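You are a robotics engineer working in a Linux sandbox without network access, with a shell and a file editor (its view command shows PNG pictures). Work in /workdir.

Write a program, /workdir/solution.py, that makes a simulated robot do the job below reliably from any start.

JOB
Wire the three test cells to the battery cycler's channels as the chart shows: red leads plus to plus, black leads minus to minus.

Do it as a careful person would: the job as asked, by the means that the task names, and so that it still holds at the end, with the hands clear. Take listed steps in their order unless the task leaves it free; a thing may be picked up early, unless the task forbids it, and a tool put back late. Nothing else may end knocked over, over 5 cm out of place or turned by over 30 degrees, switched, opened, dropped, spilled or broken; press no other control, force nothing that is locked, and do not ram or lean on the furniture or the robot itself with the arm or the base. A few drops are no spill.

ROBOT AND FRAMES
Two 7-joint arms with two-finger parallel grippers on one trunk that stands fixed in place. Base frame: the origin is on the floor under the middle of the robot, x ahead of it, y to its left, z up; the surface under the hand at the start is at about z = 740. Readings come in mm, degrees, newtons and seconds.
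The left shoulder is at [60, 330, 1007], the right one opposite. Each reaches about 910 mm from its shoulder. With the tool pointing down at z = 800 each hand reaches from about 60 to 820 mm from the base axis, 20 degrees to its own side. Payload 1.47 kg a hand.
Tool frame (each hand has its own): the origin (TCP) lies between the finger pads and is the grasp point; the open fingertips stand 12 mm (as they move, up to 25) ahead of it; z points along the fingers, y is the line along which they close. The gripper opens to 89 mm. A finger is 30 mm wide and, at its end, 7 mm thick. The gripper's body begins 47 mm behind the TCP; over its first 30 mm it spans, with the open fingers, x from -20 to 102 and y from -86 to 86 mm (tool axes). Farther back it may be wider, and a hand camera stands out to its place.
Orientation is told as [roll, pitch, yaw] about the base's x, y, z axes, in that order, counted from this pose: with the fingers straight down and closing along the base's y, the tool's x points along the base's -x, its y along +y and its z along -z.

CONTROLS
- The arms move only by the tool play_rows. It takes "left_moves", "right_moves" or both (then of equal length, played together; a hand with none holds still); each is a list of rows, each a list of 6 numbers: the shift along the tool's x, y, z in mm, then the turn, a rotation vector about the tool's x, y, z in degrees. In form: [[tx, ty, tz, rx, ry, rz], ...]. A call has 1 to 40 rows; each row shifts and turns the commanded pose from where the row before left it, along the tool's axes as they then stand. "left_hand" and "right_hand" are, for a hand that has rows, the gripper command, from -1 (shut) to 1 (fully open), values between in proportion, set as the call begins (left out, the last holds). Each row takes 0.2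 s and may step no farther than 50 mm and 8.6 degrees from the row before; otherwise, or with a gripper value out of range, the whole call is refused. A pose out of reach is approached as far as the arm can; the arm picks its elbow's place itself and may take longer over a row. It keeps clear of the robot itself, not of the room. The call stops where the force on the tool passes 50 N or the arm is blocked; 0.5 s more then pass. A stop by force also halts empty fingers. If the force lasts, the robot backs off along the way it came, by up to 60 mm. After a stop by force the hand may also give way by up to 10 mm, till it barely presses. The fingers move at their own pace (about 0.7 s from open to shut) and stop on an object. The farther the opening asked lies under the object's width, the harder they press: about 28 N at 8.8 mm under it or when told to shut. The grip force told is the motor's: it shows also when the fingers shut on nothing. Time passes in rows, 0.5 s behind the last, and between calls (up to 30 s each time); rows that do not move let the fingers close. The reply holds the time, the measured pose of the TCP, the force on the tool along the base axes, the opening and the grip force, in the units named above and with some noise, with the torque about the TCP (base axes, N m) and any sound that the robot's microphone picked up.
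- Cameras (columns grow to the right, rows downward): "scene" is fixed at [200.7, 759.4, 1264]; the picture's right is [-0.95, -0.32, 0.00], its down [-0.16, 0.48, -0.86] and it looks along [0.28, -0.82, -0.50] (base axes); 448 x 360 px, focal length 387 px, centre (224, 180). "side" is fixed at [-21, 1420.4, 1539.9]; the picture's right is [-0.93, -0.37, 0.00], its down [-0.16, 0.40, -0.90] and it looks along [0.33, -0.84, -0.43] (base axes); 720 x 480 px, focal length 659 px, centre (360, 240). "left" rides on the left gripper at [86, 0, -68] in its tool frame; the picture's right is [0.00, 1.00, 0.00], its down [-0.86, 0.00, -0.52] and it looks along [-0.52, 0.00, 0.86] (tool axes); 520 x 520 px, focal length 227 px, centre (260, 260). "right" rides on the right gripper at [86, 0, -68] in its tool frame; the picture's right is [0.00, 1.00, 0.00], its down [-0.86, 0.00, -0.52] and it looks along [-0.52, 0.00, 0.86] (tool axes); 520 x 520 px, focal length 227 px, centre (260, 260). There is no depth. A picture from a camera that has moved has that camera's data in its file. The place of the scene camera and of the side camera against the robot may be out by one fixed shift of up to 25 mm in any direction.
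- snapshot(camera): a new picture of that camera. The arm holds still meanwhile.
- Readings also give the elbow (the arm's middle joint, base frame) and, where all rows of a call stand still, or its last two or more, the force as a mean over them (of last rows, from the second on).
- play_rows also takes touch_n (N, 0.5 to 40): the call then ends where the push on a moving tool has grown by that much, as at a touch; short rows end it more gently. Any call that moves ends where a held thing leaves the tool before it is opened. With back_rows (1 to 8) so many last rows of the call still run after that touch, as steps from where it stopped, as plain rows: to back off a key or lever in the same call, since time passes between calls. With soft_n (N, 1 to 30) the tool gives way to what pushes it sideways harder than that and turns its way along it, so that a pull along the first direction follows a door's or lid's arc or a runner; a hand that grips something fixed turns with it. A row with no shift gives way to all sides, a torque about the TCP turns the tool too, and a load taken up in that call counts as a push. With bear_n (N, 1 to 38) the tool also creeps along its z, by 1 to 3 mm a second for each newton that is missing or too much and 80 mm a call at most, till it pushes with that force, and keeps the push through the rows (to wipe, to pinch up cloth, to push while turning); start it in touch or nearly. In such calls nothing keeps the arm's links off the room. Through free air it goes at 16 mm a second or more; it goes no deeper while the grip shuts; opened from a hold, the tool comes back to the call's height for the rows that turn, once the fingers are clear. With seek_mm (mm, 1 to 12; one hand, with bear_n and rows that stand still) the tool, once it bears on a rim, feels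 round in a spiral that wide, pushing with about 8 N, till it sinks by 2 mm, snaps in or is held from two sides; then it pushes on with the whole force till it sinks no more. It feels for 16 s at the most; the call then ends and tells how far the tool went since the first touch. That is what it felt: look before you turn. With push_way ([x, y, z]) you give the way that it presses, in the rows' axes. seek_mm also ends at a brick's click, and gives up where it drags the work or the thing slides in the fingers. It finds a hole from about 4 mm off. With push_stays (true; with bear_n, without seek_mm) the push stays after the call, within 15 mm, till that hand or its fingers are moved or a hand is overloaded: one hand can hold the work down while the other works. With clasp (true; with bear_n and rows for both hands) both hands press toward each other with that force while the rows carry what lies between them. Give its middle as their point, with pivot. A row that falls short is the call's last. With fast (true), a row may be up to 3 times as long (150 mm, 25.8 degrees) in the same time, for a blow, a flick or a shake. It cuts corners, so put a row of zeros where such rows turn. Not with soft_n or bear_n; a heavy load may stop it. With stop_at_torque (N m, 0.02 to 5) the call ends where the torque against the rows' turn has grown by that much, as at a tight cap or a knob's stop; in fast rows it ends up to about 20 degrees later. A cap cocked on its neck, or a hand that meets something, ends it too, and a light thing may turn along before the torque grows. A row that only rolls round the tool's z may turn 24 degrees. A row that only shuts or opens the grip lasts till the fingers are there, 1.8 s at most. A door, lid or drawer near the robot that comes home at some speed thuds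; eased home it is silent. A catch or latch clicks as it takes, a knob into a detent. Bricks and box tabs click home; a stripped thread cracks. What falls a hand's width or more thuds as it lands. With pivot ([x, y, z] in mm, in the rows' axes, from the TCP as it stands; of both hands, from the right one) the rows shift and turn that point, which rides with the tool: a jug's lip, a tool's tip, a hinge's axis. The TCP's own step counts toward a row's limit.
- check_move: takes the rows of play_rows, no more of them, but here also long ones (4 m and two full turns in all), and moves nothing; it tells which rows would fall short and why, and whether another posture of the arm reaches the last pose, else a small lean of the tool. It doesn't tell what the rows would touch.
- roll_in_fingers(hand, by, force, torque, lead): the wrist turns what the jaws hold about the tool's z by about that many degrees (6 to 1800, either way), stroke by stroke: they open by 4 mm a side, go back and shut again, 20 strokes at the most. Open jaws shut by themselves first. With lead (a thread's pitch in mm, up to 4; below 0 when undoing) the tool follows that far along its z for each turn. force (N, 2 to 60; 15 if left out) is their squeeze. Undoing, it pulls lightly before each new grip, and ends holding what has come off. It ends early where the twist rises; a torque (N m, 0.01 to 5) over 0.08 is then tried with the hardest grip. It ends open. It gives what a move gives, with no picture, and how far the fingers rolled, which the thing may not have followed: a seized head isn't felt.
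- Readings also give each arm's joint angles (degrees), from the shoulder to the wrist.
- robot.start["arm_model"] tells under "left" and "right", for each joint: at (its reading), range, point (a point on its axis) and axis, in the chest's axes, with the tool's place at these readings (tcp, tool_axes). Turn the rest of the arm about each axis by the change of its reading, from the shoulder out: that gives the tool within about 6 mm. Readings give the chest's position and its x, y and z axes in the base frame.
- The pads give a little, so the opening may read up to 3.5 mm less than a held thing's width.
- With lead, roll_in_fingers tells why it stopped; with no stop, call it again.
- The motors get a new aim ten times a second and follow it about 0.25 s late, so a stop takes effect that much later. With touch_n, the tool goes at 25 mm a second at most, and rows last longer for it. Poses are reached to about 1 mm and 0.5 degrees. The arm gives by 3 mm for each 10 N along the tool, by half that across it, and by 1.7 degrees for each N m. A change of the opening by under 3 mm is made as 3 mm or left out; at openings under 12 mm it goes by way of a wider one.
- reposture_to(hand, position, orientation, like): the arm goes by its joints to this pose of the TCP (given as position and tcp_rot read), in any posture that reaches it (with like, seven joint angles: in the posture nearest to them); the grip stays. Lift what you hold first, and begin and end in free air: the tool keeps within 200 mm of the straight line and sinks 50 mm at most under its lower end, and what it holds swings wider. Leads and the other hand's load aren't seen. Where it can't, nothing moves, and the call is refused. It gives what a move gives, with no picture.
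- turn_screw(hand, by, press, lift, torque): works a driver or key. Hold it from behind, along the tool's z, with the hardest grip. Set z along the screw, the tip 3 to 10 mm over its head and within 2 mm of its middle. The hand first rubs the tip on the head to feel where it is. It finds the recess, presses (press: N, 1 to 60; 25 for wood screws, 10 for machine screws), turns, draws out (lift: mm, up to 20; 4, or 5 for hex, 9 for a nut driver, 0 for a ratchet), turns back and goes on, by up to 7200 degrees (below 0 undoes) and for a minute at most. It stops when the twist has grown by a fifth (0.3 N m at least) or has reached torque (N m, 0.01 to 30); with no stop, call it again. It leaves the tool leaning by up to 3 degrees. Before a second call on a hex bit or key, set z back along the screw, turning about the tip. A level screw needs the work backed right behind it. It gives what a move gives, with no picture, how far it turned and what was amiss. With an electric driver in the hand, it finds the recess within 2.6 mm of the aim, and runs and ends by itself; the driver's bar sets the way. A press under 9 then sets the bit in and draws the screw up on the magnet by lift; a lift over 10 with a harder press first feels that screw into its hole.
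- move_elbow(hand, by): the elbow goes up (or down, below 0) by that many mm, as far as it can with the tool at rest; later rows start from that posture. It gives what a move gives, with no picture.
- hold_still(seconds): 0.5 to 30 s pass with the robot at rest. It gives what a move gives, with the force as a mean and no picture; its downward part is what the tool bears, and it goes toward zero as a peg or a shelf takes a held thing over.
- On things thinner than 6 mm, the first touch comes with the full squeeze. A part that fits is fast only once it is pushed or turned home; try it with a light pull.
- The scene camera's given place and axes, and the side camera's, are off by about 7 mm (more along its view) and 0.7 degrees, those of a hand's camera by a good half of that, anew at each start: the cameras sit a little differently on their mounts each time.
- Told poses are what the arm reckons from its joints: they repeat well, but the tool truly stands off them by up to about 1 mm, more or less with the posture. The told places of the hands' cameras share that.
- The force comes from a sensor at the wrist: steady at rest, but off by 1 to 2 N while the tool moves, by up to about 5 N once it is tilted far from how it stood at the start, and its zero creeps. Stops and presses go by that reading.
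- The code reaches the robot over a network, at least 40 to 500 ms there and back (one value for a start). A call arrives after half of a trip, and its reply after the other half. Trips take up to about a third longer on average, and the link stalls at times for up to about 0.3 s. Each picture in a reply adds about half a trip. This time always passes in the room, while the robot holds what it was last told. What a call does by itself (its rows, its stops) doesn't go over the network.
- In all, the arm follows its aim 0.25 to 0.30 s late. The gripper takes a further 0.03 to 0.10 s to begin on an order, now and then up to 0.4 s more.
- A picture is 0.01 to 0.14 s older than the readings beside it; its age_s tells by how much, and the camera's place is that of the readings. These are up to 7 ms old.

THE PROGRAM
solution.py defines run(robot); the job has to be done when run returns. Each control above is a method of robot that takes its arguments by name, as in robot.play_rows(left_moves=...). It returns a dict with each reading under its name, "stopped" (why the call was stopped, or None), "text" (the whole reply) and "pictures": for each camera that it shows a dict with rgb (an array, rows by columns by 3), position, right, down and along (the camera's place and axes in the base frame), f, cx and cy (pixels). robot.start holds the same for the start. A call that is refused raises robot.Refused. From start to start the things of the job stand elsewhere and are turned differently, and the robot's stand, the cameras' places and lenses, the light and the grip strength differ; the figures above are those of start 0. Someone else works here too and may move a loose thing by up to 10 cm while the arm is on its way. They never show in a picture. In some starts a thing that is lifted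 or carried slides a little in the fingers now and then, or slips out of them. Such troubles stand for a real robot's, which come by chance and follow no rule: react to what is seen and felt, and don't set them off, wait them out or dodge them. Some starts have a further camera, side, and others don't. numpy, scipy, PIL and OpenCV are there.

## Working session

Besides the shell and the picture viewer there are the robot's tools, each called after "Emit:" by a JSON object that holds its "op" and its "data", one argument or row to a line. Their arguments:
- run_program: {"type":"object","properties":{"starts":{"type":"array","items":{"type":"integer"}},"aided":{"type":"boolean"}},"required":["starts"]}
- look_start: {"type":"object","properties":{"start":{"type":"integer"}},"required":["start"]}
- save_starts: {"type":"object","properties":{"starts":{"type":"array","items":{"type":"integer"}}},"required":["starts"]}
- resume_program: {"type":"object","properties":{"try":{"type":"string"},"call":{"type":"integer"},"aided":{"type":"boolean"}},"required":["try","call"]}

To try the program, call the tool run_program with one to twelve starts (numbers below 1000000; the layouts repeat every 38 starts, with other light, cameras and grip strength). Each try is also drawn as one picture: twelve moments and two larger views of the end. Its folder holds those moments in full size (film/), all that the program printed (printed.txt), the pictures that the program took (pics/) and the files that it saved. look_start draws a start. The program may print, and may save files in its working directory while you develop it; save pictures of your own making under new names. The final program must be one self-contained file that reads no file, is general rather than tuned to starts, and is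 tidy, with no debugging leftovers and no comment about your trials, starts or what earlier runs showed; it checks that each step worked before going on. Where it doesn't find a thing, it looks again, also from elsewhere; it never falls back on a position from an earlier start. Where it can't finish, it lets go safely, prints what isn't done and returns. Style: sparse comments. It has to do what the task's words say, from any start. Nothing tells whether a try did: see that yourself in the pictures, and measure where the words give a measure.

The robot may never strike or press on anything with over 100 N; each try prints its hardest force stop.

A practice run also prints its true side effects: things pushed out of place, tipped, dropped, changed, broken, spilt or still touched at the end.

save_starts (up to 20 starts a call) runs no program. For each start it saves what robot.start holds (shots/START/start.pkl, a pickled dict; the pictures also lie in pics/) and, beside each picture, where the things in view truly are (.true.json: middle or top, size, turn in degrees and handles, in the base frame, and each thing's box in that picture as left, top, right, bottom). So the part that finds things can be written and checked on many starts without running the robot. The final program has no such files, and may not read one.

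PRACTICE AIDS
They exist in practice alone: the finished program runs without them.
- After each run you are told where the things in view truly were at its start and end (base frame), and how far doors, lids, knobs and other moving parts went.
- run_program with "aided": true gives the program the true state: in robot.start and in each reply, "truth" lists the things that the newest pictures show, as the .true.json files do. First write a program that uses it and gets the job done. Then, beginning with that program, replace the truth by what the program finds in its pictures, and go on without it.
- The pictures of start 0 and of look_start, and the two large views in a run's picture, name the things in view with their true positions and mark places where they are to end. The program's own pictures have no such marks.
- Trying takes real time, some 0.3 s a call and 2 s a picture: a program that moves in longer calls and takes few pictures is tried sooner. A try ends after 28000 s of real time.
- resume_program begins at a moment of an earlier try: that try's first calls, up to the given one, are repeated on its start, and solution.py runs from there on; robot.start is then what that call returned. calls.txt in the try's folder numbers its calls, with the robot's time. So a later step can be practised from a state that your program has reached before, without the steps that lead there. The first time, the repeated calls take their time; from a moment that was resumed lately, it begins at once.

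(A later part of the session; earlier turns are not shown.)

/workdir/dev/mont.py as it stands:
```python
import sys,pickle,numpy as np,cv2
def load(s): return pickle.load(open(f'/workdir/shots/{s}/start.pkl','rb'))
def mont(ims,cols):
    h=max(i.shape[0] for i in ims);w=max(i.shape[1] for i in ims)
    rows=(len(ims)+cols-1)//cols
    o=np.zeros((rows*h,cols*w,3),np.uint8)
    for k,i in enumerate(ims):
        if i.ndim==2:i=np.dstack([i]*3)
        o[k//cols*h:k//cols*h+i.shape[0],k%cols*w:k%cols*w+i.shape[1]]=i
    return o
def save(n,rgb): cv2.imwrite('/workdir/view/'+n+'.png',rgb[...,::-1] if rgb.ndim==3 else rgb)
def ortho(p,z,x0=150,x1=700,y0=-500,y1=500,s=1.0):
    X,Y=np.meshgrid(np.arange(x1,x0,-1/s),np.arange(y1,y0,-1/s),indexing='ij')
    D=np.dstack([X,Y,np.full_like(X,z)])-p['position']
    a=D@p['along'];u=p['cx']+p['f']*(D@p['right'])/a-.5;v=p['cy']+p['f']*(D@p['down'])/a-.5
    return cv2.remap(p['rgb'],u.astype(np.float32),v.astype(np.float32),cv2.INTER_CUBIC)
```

Emit:
{"op": "run_program", "data": {
  "starts": [2,4,8,10,12,14,15,17,19,11],
  "aided": true
}}

```text
start 2: the program ran to its end; ended at 79 s after 56 calls; force stops 0; side effects: none; picture: runs/007_start2/film.png
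truly, at the start (base frame, mm): red test lead middle [368.0, 336.0, 743.0]; red banana plug middle [483.0, 430.0, 746.0], turned -61.0 degrees; red banana plug middle [509.0, 384.0, 746.0], turned -61.0 degrees; black test lead middle [401.0, 249.0, 743.0]; black banana plug middle [535.0, 312.0, 746.0], turned -75.0 degrees; black banana plug middle [549.0, 262.0, 746.0], turned -75.0 degrees; red test lead middle [376.0, 73.0, 743.0]; red banana plug middle [484.0, 175.0, 746.0], turned -54.0 degrees; red banana plug middle [501.0, 146.0, 746.0], turned -54.0 degrees; black test lead middle [383.0, 36.0, 745.0]; black banana plug middle [534.0, 57.0, 746.0], turned -90.0 degrees; black banana plug middle [524.0, 6.0, 746.0], turned -94.0 degrees; red test lead middle [414.0, -45.0, 743.0]; red banana plug middle [562.0, -47.0, 746.0], turned -101.0 degrees; red banana plug middle [552.0, -98.0, 746.0], turned -101.0 degrees; black test lead middle [341.0, -195.0, 743.0]
truly, at the end (base frame, mm): red test lead middle [368.0, 336.0, 743.0]; red banana plug middle [483.0, 430.0, 746.0], turned -61.0 degrees; red banana plug middle [509.0, 384.0, 746.0], turned -61.0 degrees; black test lead middle [401.0, 249.0, 743.0]; black banana plug middle [535.0, 312.0, 746.0], turned -75.0 degrees; black banana plug middle [549.0, 262.0, 746.0], turned -75.0 degrees; red test lead middle [376.0, 73.0, 743.0]; red banana plug middle [484.0, 175.0, 746.0], turned -54.0 degrees; red banana plug middle [501.0, 146.0, 746.0], turned -54.0 degrees; black test lead middle [383.0, 36.0, 745.0]; black banana plug middle [534.0, 57.0, 746.0], turned -90.0 degrees; black banana plug middle [524.0, 6.0, 746.0], turned -94.0 degrees; red test lead middle [414.0, -45.0, 743.0]; red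 banana plug middle [562.0, -47.0, 746.0], turned -101.0 degrees; red banana plug middle [552.0, -98.0, 746.0], turned -101.0 degrees; black test lead middle [341.0, -195.0, 743.0]
   [pic 0 left t=8]
[array([605.92, 408.18, 790.  ,  -6.  ]), array([612., 113., 790.,   0.]), array([ 626.1 , -172.13,  790.  ,  -10.  ])]
   [pic 1 left t=13]
   [pic 2 left t=17]
   [pic 3 left t=21]
   [pic 4 left t=24]
   [pic 5 left t=28]
CAL 0.0803173240364572 [ 0.93 -0.76  7.99 -0.2  -0.32  0.71] [array([610.44, 400.96, 791.11,  -5.54]), array([613.6 , 108.86, 790.74,  -0.21]), array([ 621.1 , -170.65,  790.74,   -9.84])] 51
   [pic 6 left t=33]
   [pic 7 left t=37]
   [pic 8 left t=41]
   [pic 9 right t=47]
[array([602.28, 395.58, 790.  ,  -6.  ]), array([608.  , 109.66, 790.  ,   0.  ]), array([ 620.5 , -165.89,  790.  ,  -10.  ])]
   [pic 10 right t=51]
   [pic 11 right t=54]
   [pic 12 right t=58]
   [pic 13 right t=62]
   [pic 14 right t=66]
CAL 0.10355421553319388 [-1.33  1.13 -7.27 -0.08 -0.06  0.21] [array([602.28, 395.58, 790.  ,  -6.  ]), array([612.57, 109.8 , 789.89,   0.24]), array([ 622.39, -169.72,  790.47,   -8.96])] 52
   [pic 15 right t=71]
   [pic 16 right t=75]
   [pic 17 right t=79]

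start 4: the program ran to its end; ended at 77 s after 56 calls; force stops 0; side effects: none; picture: runs/007_start4/film.png
truly, at the start (base frame, mm): red test lead middle [330.0, 295.0, 743.0]; red banana plug middle [475.0, 265.0, 746.0], turned -112.0 degrees; red banana plug middle [456.0, 217.0, 746.0], turned -112.0 degrees; black test lead middle [345.0, 54.0, 743.0]; black banana plug middle [490.0, 87.0, 746.0], turned -87.0 degrees; black banana plug middle [493.0, 35.0, 746.0], turned -87.0 degrees; red test lead middle [329.0, -103.0, 743.0]; red banana plug middle [450.0, -17.0, 746.0], turned -65.0 degrees; red banana plug middle [473.0, -64.0, 746.0], turned -65.0 degrees; black test lead middle [298.0, -188.0, 744.0]; black banana plug middle [402.0, -107.0, 747.0], turned -73.0 degrees; black banana plug middle [449.0, -133.0, 746.0], turned -64.0 degrees; red test lead middle [344.0, -244.0, 744.0]; red banana plug middle [465.0, -240.0, 746.0], turned -113.0 degrees; red banana plug middle [504.0, -272.0, 746.0], turned -99.0 degrees; black test lead middle [309.0, -419.0, 743.0]
truly, at the end (base frame, mm): red test lead middle [330.0, 295.0, 743.0]; red banana plug middle [475.0, 265.0, 746.0], turned -112.0 degrees; red banana plug middle [456.0, 217.0, 746.0], turned -112.0 degrees; black test lead middle [345.0, 54.0, 743.0]; black banana plug middle [490.0, 87.0, 746.0], turned -87.0 degrees; black banana plug middle [493.0, 35.0, 746.0], turned -87.0 degrees; red test lead middle [329.0, -103.0, 743.0]; red banana plug middle [450.0, -17.0, 746.0], turned -65.0 degrees; red banana plug middle [473.0, -64.0, 746.0], turned -65.0 degrees; black test lead middle [298.0, -188.0, 744.0]; black banana plug middle [402.0,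 -107.0, 747.0], turned -73.0 degrees; black banana plug middle [449.0, -133.0, 746.0], turned -64.0 degrees; red test lead middle [344.0, -244.0, 744.0]; red banana plug middle [465.0, -240.0, 746.0], turned -113.0 degrees; red banana plug middle [504.0, -272.0, 746.0], turned -99.0 degrees; black test lead middle [309.0, -419.0, 743.0]
   [pic 0 left t=5]
[array([628.09, 193.13, 790.  ,  12.  ]), array([593.36, -86.92, 790.  ,  -2.  ]), array([ 566.68, -378.63,  790.  ,   -2.  ])]
   [pic 1 left t=9]
   [pic 2 left t=12]
   [pic 3 left t=16]
   [pic 4 left t=20]
   [pic 5 left t=24]
CAL 0.07702366625639456 [-3.41  2.06 -0.33  0.17 -0.32  0.52] [array([631.05, 187.88, 789.62,  12.86]), array([593.56, -90.83, 789.77,  -2.72]), array([ 566.68, -378.63,  790.  ,   -2.  ])] 50
   [pic 6 left t=29]
   [pic 7 left t=33]
   [pic 8 left t=37]
   [pic 9 right t=44]
[array([635.38, 186.48, 790.  ,  12.  ]), array([597.36, -92.92, 790.  ,  -2.  ]), array([ 566.1 , -387.72,  790.  ,   -4.  ])]
   [pic 10 right t=49]
   [pic 11 right t=52]
   [pic 12 right t=56]
   [pic 13 right t=60]
   [pic 14 right t=64]
CAL 0.12264459669833627 [ 0.03 -1.56 -2.4   0.1   0.23 -0.11] [array([635.38, 186.48, 790.  ,  12.  ]), array([593.15, -90.54, 790.47,  -2.57]), array([ 563.08, -384.72,  790.39,   -1.93])] 51
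   [pic 15 right t=69]
   [pic 16 right t=73]
   [pic 17 right t=77]

start 8: the program ran to its end; ended at 74 s after 56 calls; force stops 0; side effects: none; picture: runs/007_start8/film.png
truly, at the start (base frame, mm): red test lead middle [314.0, 185.0, 743.0]; red banana plug middle [456.0, 237.0, 746.0], turned -81.0 degrees; red banana plug middle [460.0, 183.0, 746.0], turned -77.0 degrees; black test lead middle [397.0, 177.0, 743.0]; black banana plug middle [538.0, 224.0, 746.0], turned -81.0 degrees; black banana plug middle [545.0, 172.0, 746.0], turned -81.0 degrees; red test lead middle [362.0, 97.0, 743.0]; red banana plug middle [514.0, 108.0, 746.0], turned -95.0 degrees; red banana plug middle [501.0, 80.0, 747.0], turned -83.0 degrees; black test lead middle [413.0, 31.0, 743.0]; black banana plug middle [557.0, -12.0, 746.0], turned -114.0 degrees; black banana plug middle [532.0, -58.0, 746.0], turned -118.0 degrees; red test lead middle [424.0, -242.0, 743.0]; red banana plug middle [542.0, -150.0, 746.0], turned -62.0 degrees; red banana plug middle [566.0, -196.0, 746.0], turned -62.0 degrees; black test lead middle [354.0, -345.0, 743.0]
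truly, at the end (base frame, mm): red test lead middle [314.0, 185.0, 743.0]; red banana plug middle [456.0, 237.0, 746.0], turned -81.0 degrees; red banana plug middle [460.0, 183.0, 746.0], turned -77.0 degrees; black test lead middle [397.0, 177.0, 743.0]; black banana plug middle [538.0, 224.0, 746.0], turned -81.0 degrees; black banana plug middle [545.0, 172.0, 746.0], turned -81.0 degrees; red test lead middle [362.0, 97.0, 743.0]; red banana plug middle [514.0, 108.0, 746.0], turned -95.0 degrees; red banana plug middle [501.0, 80.0, 747.0], turned -83.0 degrees; black test lead middle [413.0, 31.0, 743.0]; black banana plug middle [557.0, -12.0, 746.0], turned -114.0 degrees; black banana plug middle [532.0, -58.0, 746.0], turned -118.0 degrees; red test lead middle [424.0, -242.0, 743.0]; red banana plug middle [542.0, -150.0, 746.0], turned -62.0 degrees; red banana plug middle [566.0, -196.0, 746.0], turned -62.0 degrees; black test lead middle [354.0, -345.0, 743.0]
   [pic 0 left t=5]
[array([599.82, 293.41, 790.  ,   4.  ]), array([626.55,  11.74, 790.  ,   2.  ]), array([ 624.06, -280.  ,  790.  ,    4.  ])]
   [pic 1 left t=9]
   [pic 2 left t=14]
   [pic 3 left t=18]
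   [pic 4 left t=21]
   [pic 5 left t=24]
CAL 0.07316431919110755 [-1.5  -0.02 -1.4  -0.47  0.03  0.14] [array([606.92, 296.26, 789.75,   3.83]), array([631.48,  10.29, 790.26,   1.81]), array([ 624.06, -280.  ,  790.  ,    4.  ])] 51
   [pic 6 left t=29]
   [pic 7 left t=33]
   [pic 8 left t=37]
   [pic 9 right t=43]
[array([613.95, 296.17, 790.  ,   2.  ]), array([634.73,   8.42, 790.  ,   2.  ]), array([ 629.9 , -289.72,  790.  ,    4.  ])]
   [pic 10 right t=47]
   [pic 11 right t=51]
   [pic 12 right t=54]
   [pic 13 right t=58]
   [pic 14 right t=62]
CAL 0.0907728711690936 [-0.17 -0.26  2.36  0.22  0.36 -0.25] [array([613.95, 296.17, 790.  ,   2.  ]), array([631.67,  10.78, 790.37,   1.62]), array([ 627.21, -282.19,  790.12,    5.27])] 49
   [pic 15 right t=66]
   [pic 16 right t=70]
   [pic 17 right t=74]

start 10: the program ran to its end; ended at 88 s after 56 calls; force stops 0; side effects: none; picture: runs/007_start10/film.png
truly, at the start (base frame, mm): red test lead middle [315.0, 270.0, 743.0]; red banana plug middle [444.0, 344.0, 746.0], turned -70.0 degrees; red banana plug middle [461.0, 296.0, 746.0], turned -70.0 degrees; black test lead middle [344.0, 168.0, 743.0]; black banana plug middle [491.0, 187.0, 746.0], turned -93.0 degrees; black banana plug middle [489.0, 135.0, 746.0], turned -93.0 degrees; red test lead middle [321.0, 6.0, 743.0]; red banana plug middle [448.0, 73.0, 746.0], turned -75.0 degrees; red banana plug middle [470.0, 33.0, 746.0], turned -74.0 degrees; black test lead middle [343.0, -5.0, 747.0]; black banana plug middle [487.0, -42.0, 747.0], turned 77.0 degrees; black banana plug middle [452.0, -94.0, 747.0], turned 47.0 degrees; red test lead middle [321.0, -111.0, 743.0]; red banana plug middle [462.0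, -158.0, 746.0], turned -115.0 degrees; red banana plug middle [437.0, -204.0, 746.0], turned -121.0 degrees; black test lead middle [308.0, -285.0, 743.0]
truly, at the end (base frame, mm): red test lead middle [315.0, 270.0, 743.0]; red banana plug middle [444.0, 344.0, 746.0], turned -70.0 degrees; red banana plug middle [461.0, 296.0, 746.0], turned -70.0 degrees; black test lead middle [344.0, 168.0, 743.0]; black banana plug middle [491.0, 187.0, 746.0], turned -93.0 degrees; black banana plug middle [489.0, 135.0, 746.0], turned -93.0 degrees; red test lead middle [321.0, 6.0, 743.0]; red banana plug middle [448.0, 73.0, 746.0], turned -75.0 degrees; red banana plug middle [470.0, 33.0, 746.0], turned -74.0 degrees; black test lead middle [343.0, -5.0, 747.0]; black banana plug middle [487.0, -42.0, 747.0], turned 77.0 degrees; black banana plug middle [452.0, -94.0, 747.0], turned 47.0 degrees; red test lead middle [321.0, -111.0, 743.0]; red banana plug middle [462.0, -158.0, 746.0], turned -115.0 degrees; red banana plug middle [437.0, -204.0, 746.0], turned -121.0 degrees; black test lead middle [308.0, -285.0, 743.0]
   [pic 0 left t=7]
[array([566.09, 295.31, 790.  ,  -2.  ]), array([580.05,  14.17, 790.  ,  -2.  ]), array([ 574.28, -270.42,  790.  ,   -6.  ])]
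   [pic 1 left t=12]
   [pic 2 left t=16]
   [pic 3 left t=21]
   [pic 4 left t=25]
   [pic 5 left t=29]
CAL 0.11159646938087064 [-1.3  -1.56 -8.99  0.02 -0.02  0.07] [array([563.51, 300.24, 789.92,  -0.08]), array([576.42,  13.3 , 790.21,  -1.46]), array([ 570.17, -275.38,  790.47,   -5.6 ])] 54
   [pic 6 left t=34]
   [pic 7 left t=39]
   [pic 8 left t=43]
   [pic 9 right t=51]
[array([566.09, 289.31, 790.  ,  -2.  ]), array([580.  ,   8.14, 790.  ,   0.  ]), array([ 576.28, -276.42,  790.  ,   -6.  ])]
   [pic 10 right t=55]
   [pic 11 right t=59]
   [pic 12 right t=66]
   [pic 13 right t=70]
   [pic 14 right t=74]
CAL 0.1625732899828023 [ 1.64 -1.73 -8.53  0.06  0.29 -0.17] [array([566.09, 289.31, 790.  ,  -2.  ]), array([577.37,  13.49, 789.02,  -0.96]), array([ 573.16, -275.63,  789.83,   -4.54])] 52
   [pic 15 right t=79]
   [pic 16 right t=84]
   [pic 17 right t=88]

start 12: the program ran to its end; ended at 77 s after 56 calls; force stops 0; side effects: none; picture: runs/007_start12/film.png
truly, at the start (base frame, mm): red test lead middle [333.0, 177.0, 744.0]; red banana plug middle [465.0, 252.0, 747.0], turned -69.0 degrees; red banana plug middle [474.0, 210.0, 746.0], turned -72.0 degrees; black test lead middle [432.0, 188.0, 743.0]; black banana plug middle [577.0, 224.0, 746.0], turned -87.0 degrees; black banana plug middle [579.0, 172.0, 746.0], turned -82.0 degrees; red test lead middle [379.0, 33.0, 743.0]; red banana plug middle [527.0, 19.0, 746.0], turned -105.0 degrees; red banana plug middle [513.0, -31.0, 746.0], turned -105.0 degrees; black test lead middle [380.0, -82.0, 743.0]; black banana plug middle [528.0, -93.0, 746.0], turned -104.0 degrees; black banana plug middle [515.0, -144.0, 746.0], turned -104.0 degrees; red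 test lead middle [354.0, -186.0, 743.0]; red banana plug middle [502.0, -198.0, 746.0], turned -105.0 degrees; red banana plug middle [489.0, -248.0, 746.0], turned -105.0 degrees; black test lead middle [424.0, -388.0, 743.0]
truly, at the end (base frame, mm): red test lead middle [333.0, 177.0, 744.0]; red banana plug middle [465.0, 252.0, 747.0], turned -69.0 degrees; red banana plug middle [474.0, 210.0, 746.0], turned -72.0 degrees; black test lead middle [432.0, 188.0, 743.0]; black banana plug middle [577.0, 224.0, 746.0], turned -87.0 degrees; black banana plug middle [579.0, 172.0, 746.0], turned -82.0 degrees; red test lead middle [379.0, 33.0, 743.0]; red banana plug middle [527.0, 19.0, 746.0], turned -105.0 degrees; red banana plug middle [513.0, -31.0, 746.0], turned -105.0 degrees; black test lead middle [380.0, -82.0, 743.0]; black banana plug middle [528.0, -93.0, 746.0], turned -104.0 degrees; black banana plug middle [515.0, -144.0, 746.0], turned -104.0 degrees; red test lead middle [354.0, -186.0, 743.0]; red banana plug middle [502.0, -198.0, 746.0], turned -105.0 degrees; red banana plug middle [489.0, -248.0, 746.0], turned -105.0 degrees; black test lead middle [424.0, -388.0, 743.0]
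   [pic 0 left t=5]
[array([649.97, 263.9 , 790.  ,  -2.  ]), array([608., -31., 790.,   0.]), array([ 628.01, -326.97,  790.  ,   -2.  ])]
   [pic 1 left t=9]
   [pic 2 left t=12]
   [pic 3 left t=16]
   [pic 4 left t=19]
   [pic 5 left t=23]
CAL 0.11913679277841993 [-2.13 -0.88  4.22  0.05  0.03 -0.46] [array([641.61, 255.28, 791.22,   0.61]), array([605.8 , -32.87, 791.  ,   1.39]), array([ 627.38, -325.67,  789.99,   -1.93])] 50
   [pic 6 left t=27]
   [pic 7 left t=32]
   [pic 8 left t=37]
   [pic 9 right t=43]
[array([640.  , 260.24, 790.  ,   0.  ]), array([608.64, -30.92, 790.  ,   2.  ]), array([ 632.01, -324.97,  790.  ,   -2.  ])]
   [pic 10 right t=48]
   [pic 11 right t=52]
   [pic 12 right t=57]
   [pic 13 right t=60]
   [pic 14 right t=64]
CAL 0.07080498028723525 [-4.53 -1.9   3.24 -0.08 -0.04  0.22] [array([640.  , 260.24, 790.  ,  -0.  ]), array([605.62, -33.93, 789.12,   1.42]), array([ 627.72, -324.89,  789.27,   -0.55])] 50
   [pic 15 right t=69]
   [pic 16 right t=73]
   [pic 17 right t=77]

start 14: the program ran to its end; ended at 71 s after 56 calls; force stops 0; side effects: none; picture: runs/007_start14/film.png
truly, at the start (base frame, mm): red test lead middle [327.0, 235.0, 743.0]; red banana plug middle [453.0, 312.0, 746.0], turned -68.0 degrees; red banana plug middle [473.0, 264.0, 746.0], turned -72.0 degrees; black test lead middle [337.0, 183.0, 745.0]; black banana plug middle [495.0, 195.0, 746.0], turned -88.0 degrees; black banana plug middle [469.0, 158.0, 746.0], turned -85.0 degrees; red test lead middle [375.0, 113.0, 743.0]; red banana plug middle [519.0, 102.0, 746.0], turned -101.0 degrees; red banana plug middle [513.0, 50.0, 746.0], turned -107.0 degrees; black test lead middle [304.0, -13.0, 743.0]; black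 banana plug middle [451.0, 10.0, 746.0], turned -91.0 degrees; black banana plug middle [450.0, -42.0, 746.0], turned -91.0 degrees; red test lead middle [370.0, -181.0, 743.0]; red banana plug middle [517.0, -158.0, 746.0], turned -91.0 degrees; red banana plug middle [516.0, -210.0, 746.0], turned -91.0 degrees; black test lead middle [364.0, -397.0, 743.0]
truly, at the end (base frame, mm): red test lead middle [327.0, 235.0, 743.0]; red banana plug middle [453.0, 312.0, 746.0], turned -68.0 degrees; red banana plug middle [473.0, 264.0, 746.0], turned -72.0 degrees; black test lead middle [337.0, 183.0, 745.0]; black banana plug middle [495.0, 195.0, 746.0], turned -88.0 degrees; black banana plug middle [469.0, 158.0, 746.0], turned -85.0 degrees; red test lead middle [375.0, 113.0, 743.0]; red banana plug middle [519.0, 102.0, 746.0], turned -101.0 degrees; red banana plug middle [513.0, 50.0, 746.0], turned -107.0 degrees; black test lead middle [304.0, -13.0, 743.0]; black banana plug middle [451.0, 10.0, 746.0], turned -91.0 degrees; black banana plug middle [450.0, -42.0, 746.0], turned -91.0 degrees; red test lead middle [370.0, -181.0, 743.0]; red banana plug middle [517.0, -158.0, 746.0], turned -91.0 degrees; red banana plug middle [516.0, -210.0, 746.0], turned -91.0 degrees; black test lead middle [364.0, -397.0, 743.0]
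   [pic 0 left t=5]
[array([558.  , 249.28, 790.  ,   0.  ]), array([591.09, -42.02, 790.  ,   4.  ]), array([ 574.02, -318.86,  790.  ,   -4.  ])]
   [pic 1 left t=9]
   [pic 2 left t=13]
   [pic 3 left t=16]
   [pic 4 left t=20]
   [pic 5 left t=23]
CAL 0.12418989419074933 [-0.08 -0.03 -7.41  0.28 -0.18 -0.4 ] [array([553.56, 250.37, 789.93,   0.75]), array([588.16, -44.28, 790.18,   4.82]), array([ 569.93, -327.48,  790.02,   -3.61])] 54
   [pic 6 left t=28]
   [pic 7 left t=32]
   [pic 8 left t=35]
   [pic 9 right t=42]
[array([554., 259., 790.,   0.]), array([590.08, -43.82, 790.  ,   6.  ]), array([ 573.97, -334.1 ,  790.  ,   -2.  ])]
   [pic 10 right t=46]
   [pic 11 right t=49]
   [pic 12 right t=53]
   [pic 13 right t=56]
   [pic 14 right t=59]
CAL 0.12873420655090229 [-2.96  0.65 12.26 -0.09  0.07  0.02] [array([556.03, 249.52, 790.07,   0.84]), array([591.08, -44.38, 790.01,   5.06]), array([ 575.62, -325.69,  789.94,   -1.53])] 55
   [pic 15 right t=64]
   [pic 16 right t=68]
   [pic 17 right t=71]

start 15: the program ran to its end; ended at 82 s after 56 calls; force stops 0; side effects: none; picture: runs/007_start15/film.png
truly, at the start (base frame, mm): red test lead middle [292.0, 292.0, 742.0]; red banana plug middle [434.0, 344.0, 746.0], turned -75.0 degrees; red banana plug middle [437.0, 296.0, 746.0], turned -84.0 degrees; black test lead middle [413.0, 199.0, 744.0]; black banana plug middle [546.0, 268.0, 746.0], turned -75.0 degrees; black banana plug middle [561.0, 217.0, 746.0], turned -72.0 degrees; red test lead middle [385.0, 216.0, 743.0]; red banana plug middle [523.0, 167.0, 747.0], turned -122.0 degrees; red banana plug middle [501.0, 119.0, 746.0], turned -115.0 degrees; black test lead middle [387.0, 34.0, 743.0]; black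 banana plug middle [535.0, 41.0, 746.0], turned -97.0 degrees; black banana plug middle [529.0, -10.0, 746.0], turned -97.0 degrees; red test lead middle [367.0, -154.0, 744.0]; red banana plug middle [501.0, -90.0, 746.0], turned -79.0 degrees; red banana plug middle [514.0, -140.0, 746.0], turned -74.0 degrees; black test lead middle [361.0, -180.0, 744.0]
truly, at the end (base frame, mm): red test lead middle [292.0, 292.0, 742.0]; red banana plug middle [434.0, 344.0, 746.0], turned -75.0 degrees; red banana plug middle [437.0, 296.0, 746.0], turned -84.0 degrees; black test lead middle [413.0, 199.0, 744.0]; black banana plug middle [546.0, 268.0, 746.0], turned -75.0 degrees; black banana plug middle [561.0, 217.0, 746.0], turned -72.0 degrees; red test lead middle [385.0, 216.0, 743.0]; red banana plug middle [523.0, 167.0, 747.0], turned -122.0 degrees; red banana plug middle [501.0, 119.0, 746.0], turned -115.0 degrees; black test lead middle [387.0, 34.0, 743.0]; black banana plug middle [535.0, 41.0, 746.0], turned -97.0 degrees; black banana plug middle [529.0, -10.0, 746.0], turned -97.0 degrees; red test lead middle [367.0, -154.0, 744.0]; red banana plug middle [501.0, -90.0, 746.0], turned -79.0 degrees; red banana plug middle [514.0, -140.0, 746.0], turned -74.0 degrees; black test lead middle [361.0, -180.0, 744.0]
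   [pic 0 left t=6]
[array([629.99, 361.03, 790.  ,   2.  ]), array([635.82,  67.08, 790.  ,  -6.  ]), array([ 634.01, -234.97,  790.  ,   -2.  ])]
   [pic 1 left t=10]
   [pic 2 left t=16]
   [pic 3 left t=20]
   [pic 4 left t=24]
   [pic 5 left t=29]
CAL 0.07431323970170922 [ 2.69 -3.96  0.56 -0.01 -0.53  0.3 ] [array([624.61, 354.33, 790.15,   2.52]), array([628.73,  64.06, 790.35,  -6.12]), array([ 626.92, -234.78,  789.99,   -1.22])] 49
   [pic 6 left t=34]
   [pic 7 left t=38]
   [pic 8 left t=43]
   [pic 9 right t=50]
[array([616.  , 345.28, 790.  ,   0.  ]), array([620.16,  62.45, 790.  ,  -6.  ]), array([ 620.09, -226.69,  790.  ,   -2.  ])]
   [pic 10 right t=54]
   [pic 11 right t=57]
   [pic 12 right t=61]
   [pic 13 right t=65]
   [pic 14 right t=69]
CAL 0.09032159247026073 [-0.42  2.84 -6.59 -0.15 -0.03 -0.07] [array([616.  , 345.28, 790.  ,  -0.  ]), array([628.35,  64.28, 789.34,  -5.94]), array([ 626.15, -233.85,  790.03,   -1.3 ])] 47
   [pic 15 right t=74]
   [pic 16 right t=78]
   [pic 17 right t=82]

start 17: the program ran to its end; ended at 69 s after 56 calls; force stops 0; side effects: none; picture: runs/007_start17/film.png
truly, at the start (base frame, mm): red test lead middle [333.0, 278.0, 743.0]; red banana plug middle [478.0, 250.0, 746.0], turned -111.0 degrees; red banana plug middle [460.0, 201.0, 746.0], turned -111.0 degrees; black test lead middle [372.0, -49.0, 746.0]; black banana plug middle [427.0, 89.0, 746.0], turned 157.0 degrees; black banana plug middle [480.0, 40.0, 746.0], turned 126.0 degrees; red test lead middle [381.0, 16.0, 743.0]; red banana plug middle [524.0, -29.0, 746.0], turned -117.0 degrees; red banana plug middle [495.0, -75.0, 746.0], turned -111.0 degrees; black test lead middle [331.0, -172.0, 743.0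]; black banana plug middle [471.0, -122.0, 746.0], turned -80.0 degrees; black banana plug middle [480.0, -173.0, 746.0], turned -80.0 degrees; red test lead middle [354.0, -260.0, 744.0]; red banana plug middle [501.0, -235.0, 746.0], turned -90.0 degrees; red banana plug middle [500.0, -286.0, 746.0], turned -96.0 degrees; black test lead middle [422.0, -331.0, 743.0]
truly, at the end (base frame, mm): red test lead middle [333.0, 278.0, 743.0]; red banana plug middle [478.0, 250.0, 746.0], turned -111.0 degrees; red banana plug middle [460.0, 201.0, 746.0], turned -111.0 degrees; black test lead middle [372.0, -49.0, 746.0]; black banana plug middle [427.0, 89.0, 746.0], turned 157.0 degrees; black banana plug middle [480.0, 40.0, 746.0], turned 126.0 degrees; red test lead middle [381.0, 16.0, 743.0]; red banana plug middle [524.0, -29.0, 746.0], turned -117.0 degrees; red banana plug middle [495.0, -75.0, 746.0], turned -111.0 degrees; black test lead middle [331.0, -172.0, 743.0]; black banana plug middle [471.0, -122.0, 746.0], turned -80.0 degrees; black banana plug middle [480.0, -173.0, 746.0], turned -80.0 degrees; red test lead middle [354.0, -260.0, 744.0]; red banana plug middle [501.0, -235.0, 746.0], turned -90.0 degrees; red banana plug middle [500.0, -286.0, 746.0], turned -96.0 degrees; black test lead middle [422.0, -331.0, 743.0]
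   [pic 0 left t=4]
[array([576.05, 194.17, 790.  ,  -2.  ]), array([588.64, -92.92, 790.  ,   2.  ]), array([ 636.3 , -375.01,  790.  ,  -10.  ])]
   [pic 1 left t=8]
   [pic 2 left t=11]
   [pic 3 left t=14]
   [pic 4 left t=18]
   [pic 5 left t=21]
CAL 0.0838570966310499 [-0.37 -2.26 -2.1   0.54 -0.36 -0.01] [array([567.05, 189.99, 789.42,  -1.69]), array([580.52, -94.6 , 789.35,   1.63]), array([ 636.3 , -375.01,  790.  ,  -10.  ])] 52
   [pic 6 left t=25]
   [pic 7 left t=29]
   [pic 8 left t=32]
   [pic 9 right t=39]
[array([568.1 , 196.28, 790.  ,  -4.  ]), array([580.64, -88.92, 790.  ,   2.  ]), array([ 624.3 , -367.01,  790.  ,  -10.  ])]
   [pic 10 right t=43]
   [pic 11 right t=46]
   [pic 12 right t=52]
   [pic 13 right t=54]
   [pic 14 right t=58]
CAL 0.11045721809898623 [-3.94 -2.33  0.64 -0.43 -0.28 -0.21] [array([567.68, 190.25, 789.84,  -1.47]), array([581.49, -94.5 , 789.95,   1.61]), array([ 627.98, -376.85,  790.13,   -8.82])] 53
   [pic 15 right t=62]
   [pic 16 right t=66]
   [pic 17 right t=69]

start 19: the program ran to its end; ended at 79 s after 56 calls; force stops 0; side effects: none; picture: runs/007_start19/film.png
truly, at the start (base frame, mm): red test lead middle [346.0, 379.0, 743.0]; red banana plug middle [490.0, 341.0, 746.0], turned -115.0 degrees; red banana plug middle [468.0, 294.0, 746.0], turned -115.0 degrees; black test lead middle [271.0, 114.0, 742.0]; black banana plug middle [419.0, 127.0, 746.0], turned -95.0 degrees; black banana plug middle [415.0, 75.0, 746.0], turned -95.0 degrees; red test lead middle [357.0, 33.0, 743.0]; red banana plug middle [499.0, 74.0, 746.0], turned -84.0 degrees; red banana plug middle [505.0, 22.0, 746.0], turned -84.0 degrees; black test lead middle [344.0, -45.0, 743.0];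 black banana plug middle [491.0, -22.0, 746.0], turned -91.0 degrees; black banana plug middle [491.0, -74.0, 746.0], turned -91.0 degrees; red test lead middle [310.0, -194.0, 743.0]; red banana plug middle [450.0, -147.0, 746.0], turned -82.0 degrees; red banana plug middle [458.0, -198.0, 746.0], turned -82.0 degrees; black test lead middle [348.0, -330.0, 743.0]
truly, at the end (base frame, mm): red test lead middle [346.0, 379.0, 743.0]; red banana plug middle [490.0, 341.0, 746.0], turned -115.0 degrees; red banana plug middle [468.0, 294.0, 746.0], turned -115.0 degrees; black test lead middle [271.0, 114.0, 742.0]; black banana plug middle [419.0, 127.0, 746.0], turned -95.0 degrees; black banana plug middle [415.0, 75.0, 746.0], turned -95.0 degrees; red test lead middle [357.0, 33.0, 743.0]; red banana plug middle [499.0, 74.0, 746.0], turned -84.0 degrees; red banana plug middle [505.0, 22.0, 746.0], turned -84.0 degrees; black test lead middle [344.0, -45.0, 743.0]; black banana plug middle [491.0, -22.0, 746.0], turned -91.0 degrees; black banana plug middle [491.0, -74.0, 746.0], turned -91.0 degrees; red test lead middle [310.0, -194.0, 743.0]; red banana plug middle [450.0, -147.0, 746.0], turned -82.0 degrees; red banana plug middle [458.0, -198.0, 746.0], turned -82.0 degrees; black test lead middle [348.0, -330.0, 743.0]
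   [pic 0 left t=5]
[array([577.95, 286.17, 790.  ,   2.  ]), array([572.72,   3.32, 790.  ,  -4.  ]), array([ 546.05, -289.83,  790.  ,   -2.  ])]
   [pic 1 left t=9]
   [pic 2 left t=13]
   [pic 3 left t=17]
   [pic 4 left t=21]
   [pic 5 left t=25]
CAL 0.0841052459883116 [ 0.92 -3.63  3.06 -0.64  0.12  0.1 ] [array([578.73, 287.01, 789.89,   3.21]), array([573.39,   7.49, 789.64,  -3.82]), array([ 546.42, -284.27,  789.87,    0.68])] 55
   [pic 6 left t=30]
   [pic 7 left t=34]
   [pic 8 left t=38]
   [pic 9 right t=45]
[array([583.99, 289.03, 790.  ,   2.  ]), array([576.54,   2.67, 790.  ,  -4.  ]), array([ 548., -293.,  790.,    0.])]
   [pic 10 right t=50]
   [pic 11 right t=53]
   [pic 12 right t=57]
   [pic 13 right t=61]
   [pic 14 right t=65]
CAL 0.0975757902215264 [ 4.72 -1.64  6.47  0.05 -0.09 -0.33] [array([580.97, 287.56, 789.48,   1.66]), array([574.06,   7.76, 789.51,  -3.73]), array([ 547.34, -284.37,  790.  ,    0.81])] 54
   [pic 15 right t=70]
   [pic 16 right t=75]
   [pic 17 right t=79]

start 11: the program ran to its end; ended at 71 s after 56 calls; force stops 0; side effects: none; picture: runs/007_start11/film.png
truly, at the start (base frame, mm): red test lead middle [415.0, 203.0, 743.0]; red banana plug middle [554.0, 256.0, 746.0], turned -79.0 degrees; red banana plug middle [564.0, 205.0, 746.0], turned -79.0 degrees; black test lead middle [313.0, -39.0, 743.0]; black banana plug middle [448.0, 23.0, 746.0], turned -75.0 degrees; black banana plug middle [461.0, -27.0, 747.0], turned -77.0 degrees; red test lead middle [399.0, -35.0, 746.0]; red banana plug middle [546.0, -34.0, 746.0], turned -99.0 degrees; red banana plug middle [537.0, -85.0, 746.0], turned -100.0 degrees; black test lead middle [395.0, -95.0, 743.0]; black banana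 plug middle [539.0, -134.0, 746.0], turned -108.0 degrees; black banana plug middle [516.0, -180.0, 746.0], turned -115.0 degrees; red test lead middle [400.0, -235.0, 743.0]; red banana plug middle [548.0, -250.0, 746.0], turned -106.0 degrees; red banana plug middle [534.0, -300.0, 746.0], turned -106.0 degrees; black test lead middle [419.0, -442.0, 743.0]
truly, at the end (base frame, mm): red test lead middle [415.0, 203.0, 743.0]; red banana plug middle [554.0, 256.0, 746.0], turned -79.0 degrees; red banana plug middle [564.0, 205.0, 746.0], turned -79.0 degrees; black test lead middle [313.0, -39.0, 743.0]; black banana plug middle [448.0, 23.0, 746.0], turned -75.0 degrees; black banana plug middle [461.0, -27.0, 747.0], turned -77.0 degrees; red test lead middle [399.0, -35.0, 746.0]; red banana plug middle [546.0, -34.0, 746.0], turned -99.0 degrees; red banana plug middle [537.0, -85.0, 746.0], turned -100.0 degrees; black test lead middle [395.0, -95.0, 743.0]; black banana plug middle [539.0, -134.0, 746.0], turned -108.0 degrees; black banana plug middle [516.0, -180.0, 746.0], turned -115.0 degrees; red test lead middle [400.0, -235.0, 743.0]; red banana plug middle [548.0, -250.0, 746.0], turned -106.0 degrees; red banana plug middle [534.0, -300.0, 746.0], turned -106.0 degrees; black test lead middle [419.0, -442.0, 743.0]
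   [pic 0 left t=4]
[array([667.96, 187.31, 790.  ,   6.  ]), array([600.  , -96.14, 790.  ,   0.  ]), array([ 625.94, -382.  ,  790.  ,   -4.  ])]
   [pic 1 left t=8]
   [pic 2 left t=11]
   [pic 3 left t=15]
   [pic 4 left t=18]
   [pic 5 left t=22]
CAL 0.1416134547260839 [-2.5   0.24  5.12  0.12  0.09 -0.28] [array([662.23, 182.38, 791.14,   6.18]), array([599.11, -95.86, 791.94,   0.21]), array([ 625.94, -382.  ,  790.  ,   -4.  ])] 46
   [pic 6 left t=27]
   [pic 7 left t=31]
   [pic 8 left t=35]
   [pic 9 right t=41]
[array([654.06, 174.  , 790.  ,   4.  ]), array([ 594., -101.,  790.,    0.]), array([ 616.1 , -381.72,  790.  ,   -4.  ])]
   [pic 10 right t=46]
   [pic 11 right t=49]
   [pic 12 right t=52]
   [pic 13 right t=56]
   [pic 14 right t=59]
CAL 0.13699278738113208 [ 3.86  1.76 -0.89 -0.17  0.4   0.1 ] [array([654.06, 174.  , 790.  ,   4.  ]), array([596.55, -94.87, 790.06,  -0.04]), array([ 620.63, -375.14,  789.53,   -3.2 ])] 48
   [pic 15 right t=64]
   [pic 16 right t=67]
   [pic 17 right t=71]
```

```bash
cd /workdir; python3 -c "
import sys;sys.path.insert(0,'dev')
from mont import *
ims=[]
for s in [2,4,8,10,12,14,15,17,19,11]:
    L,_=pickle.load(open(f'runs/007_start{s}/log.pkl','rb'))
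    ims+=[L[i]['rgb'][::-1,::-1][140:400,100:420] for i in (6,15)]
save('a',mont(ims,5))
"
```

```text
(no output)
```

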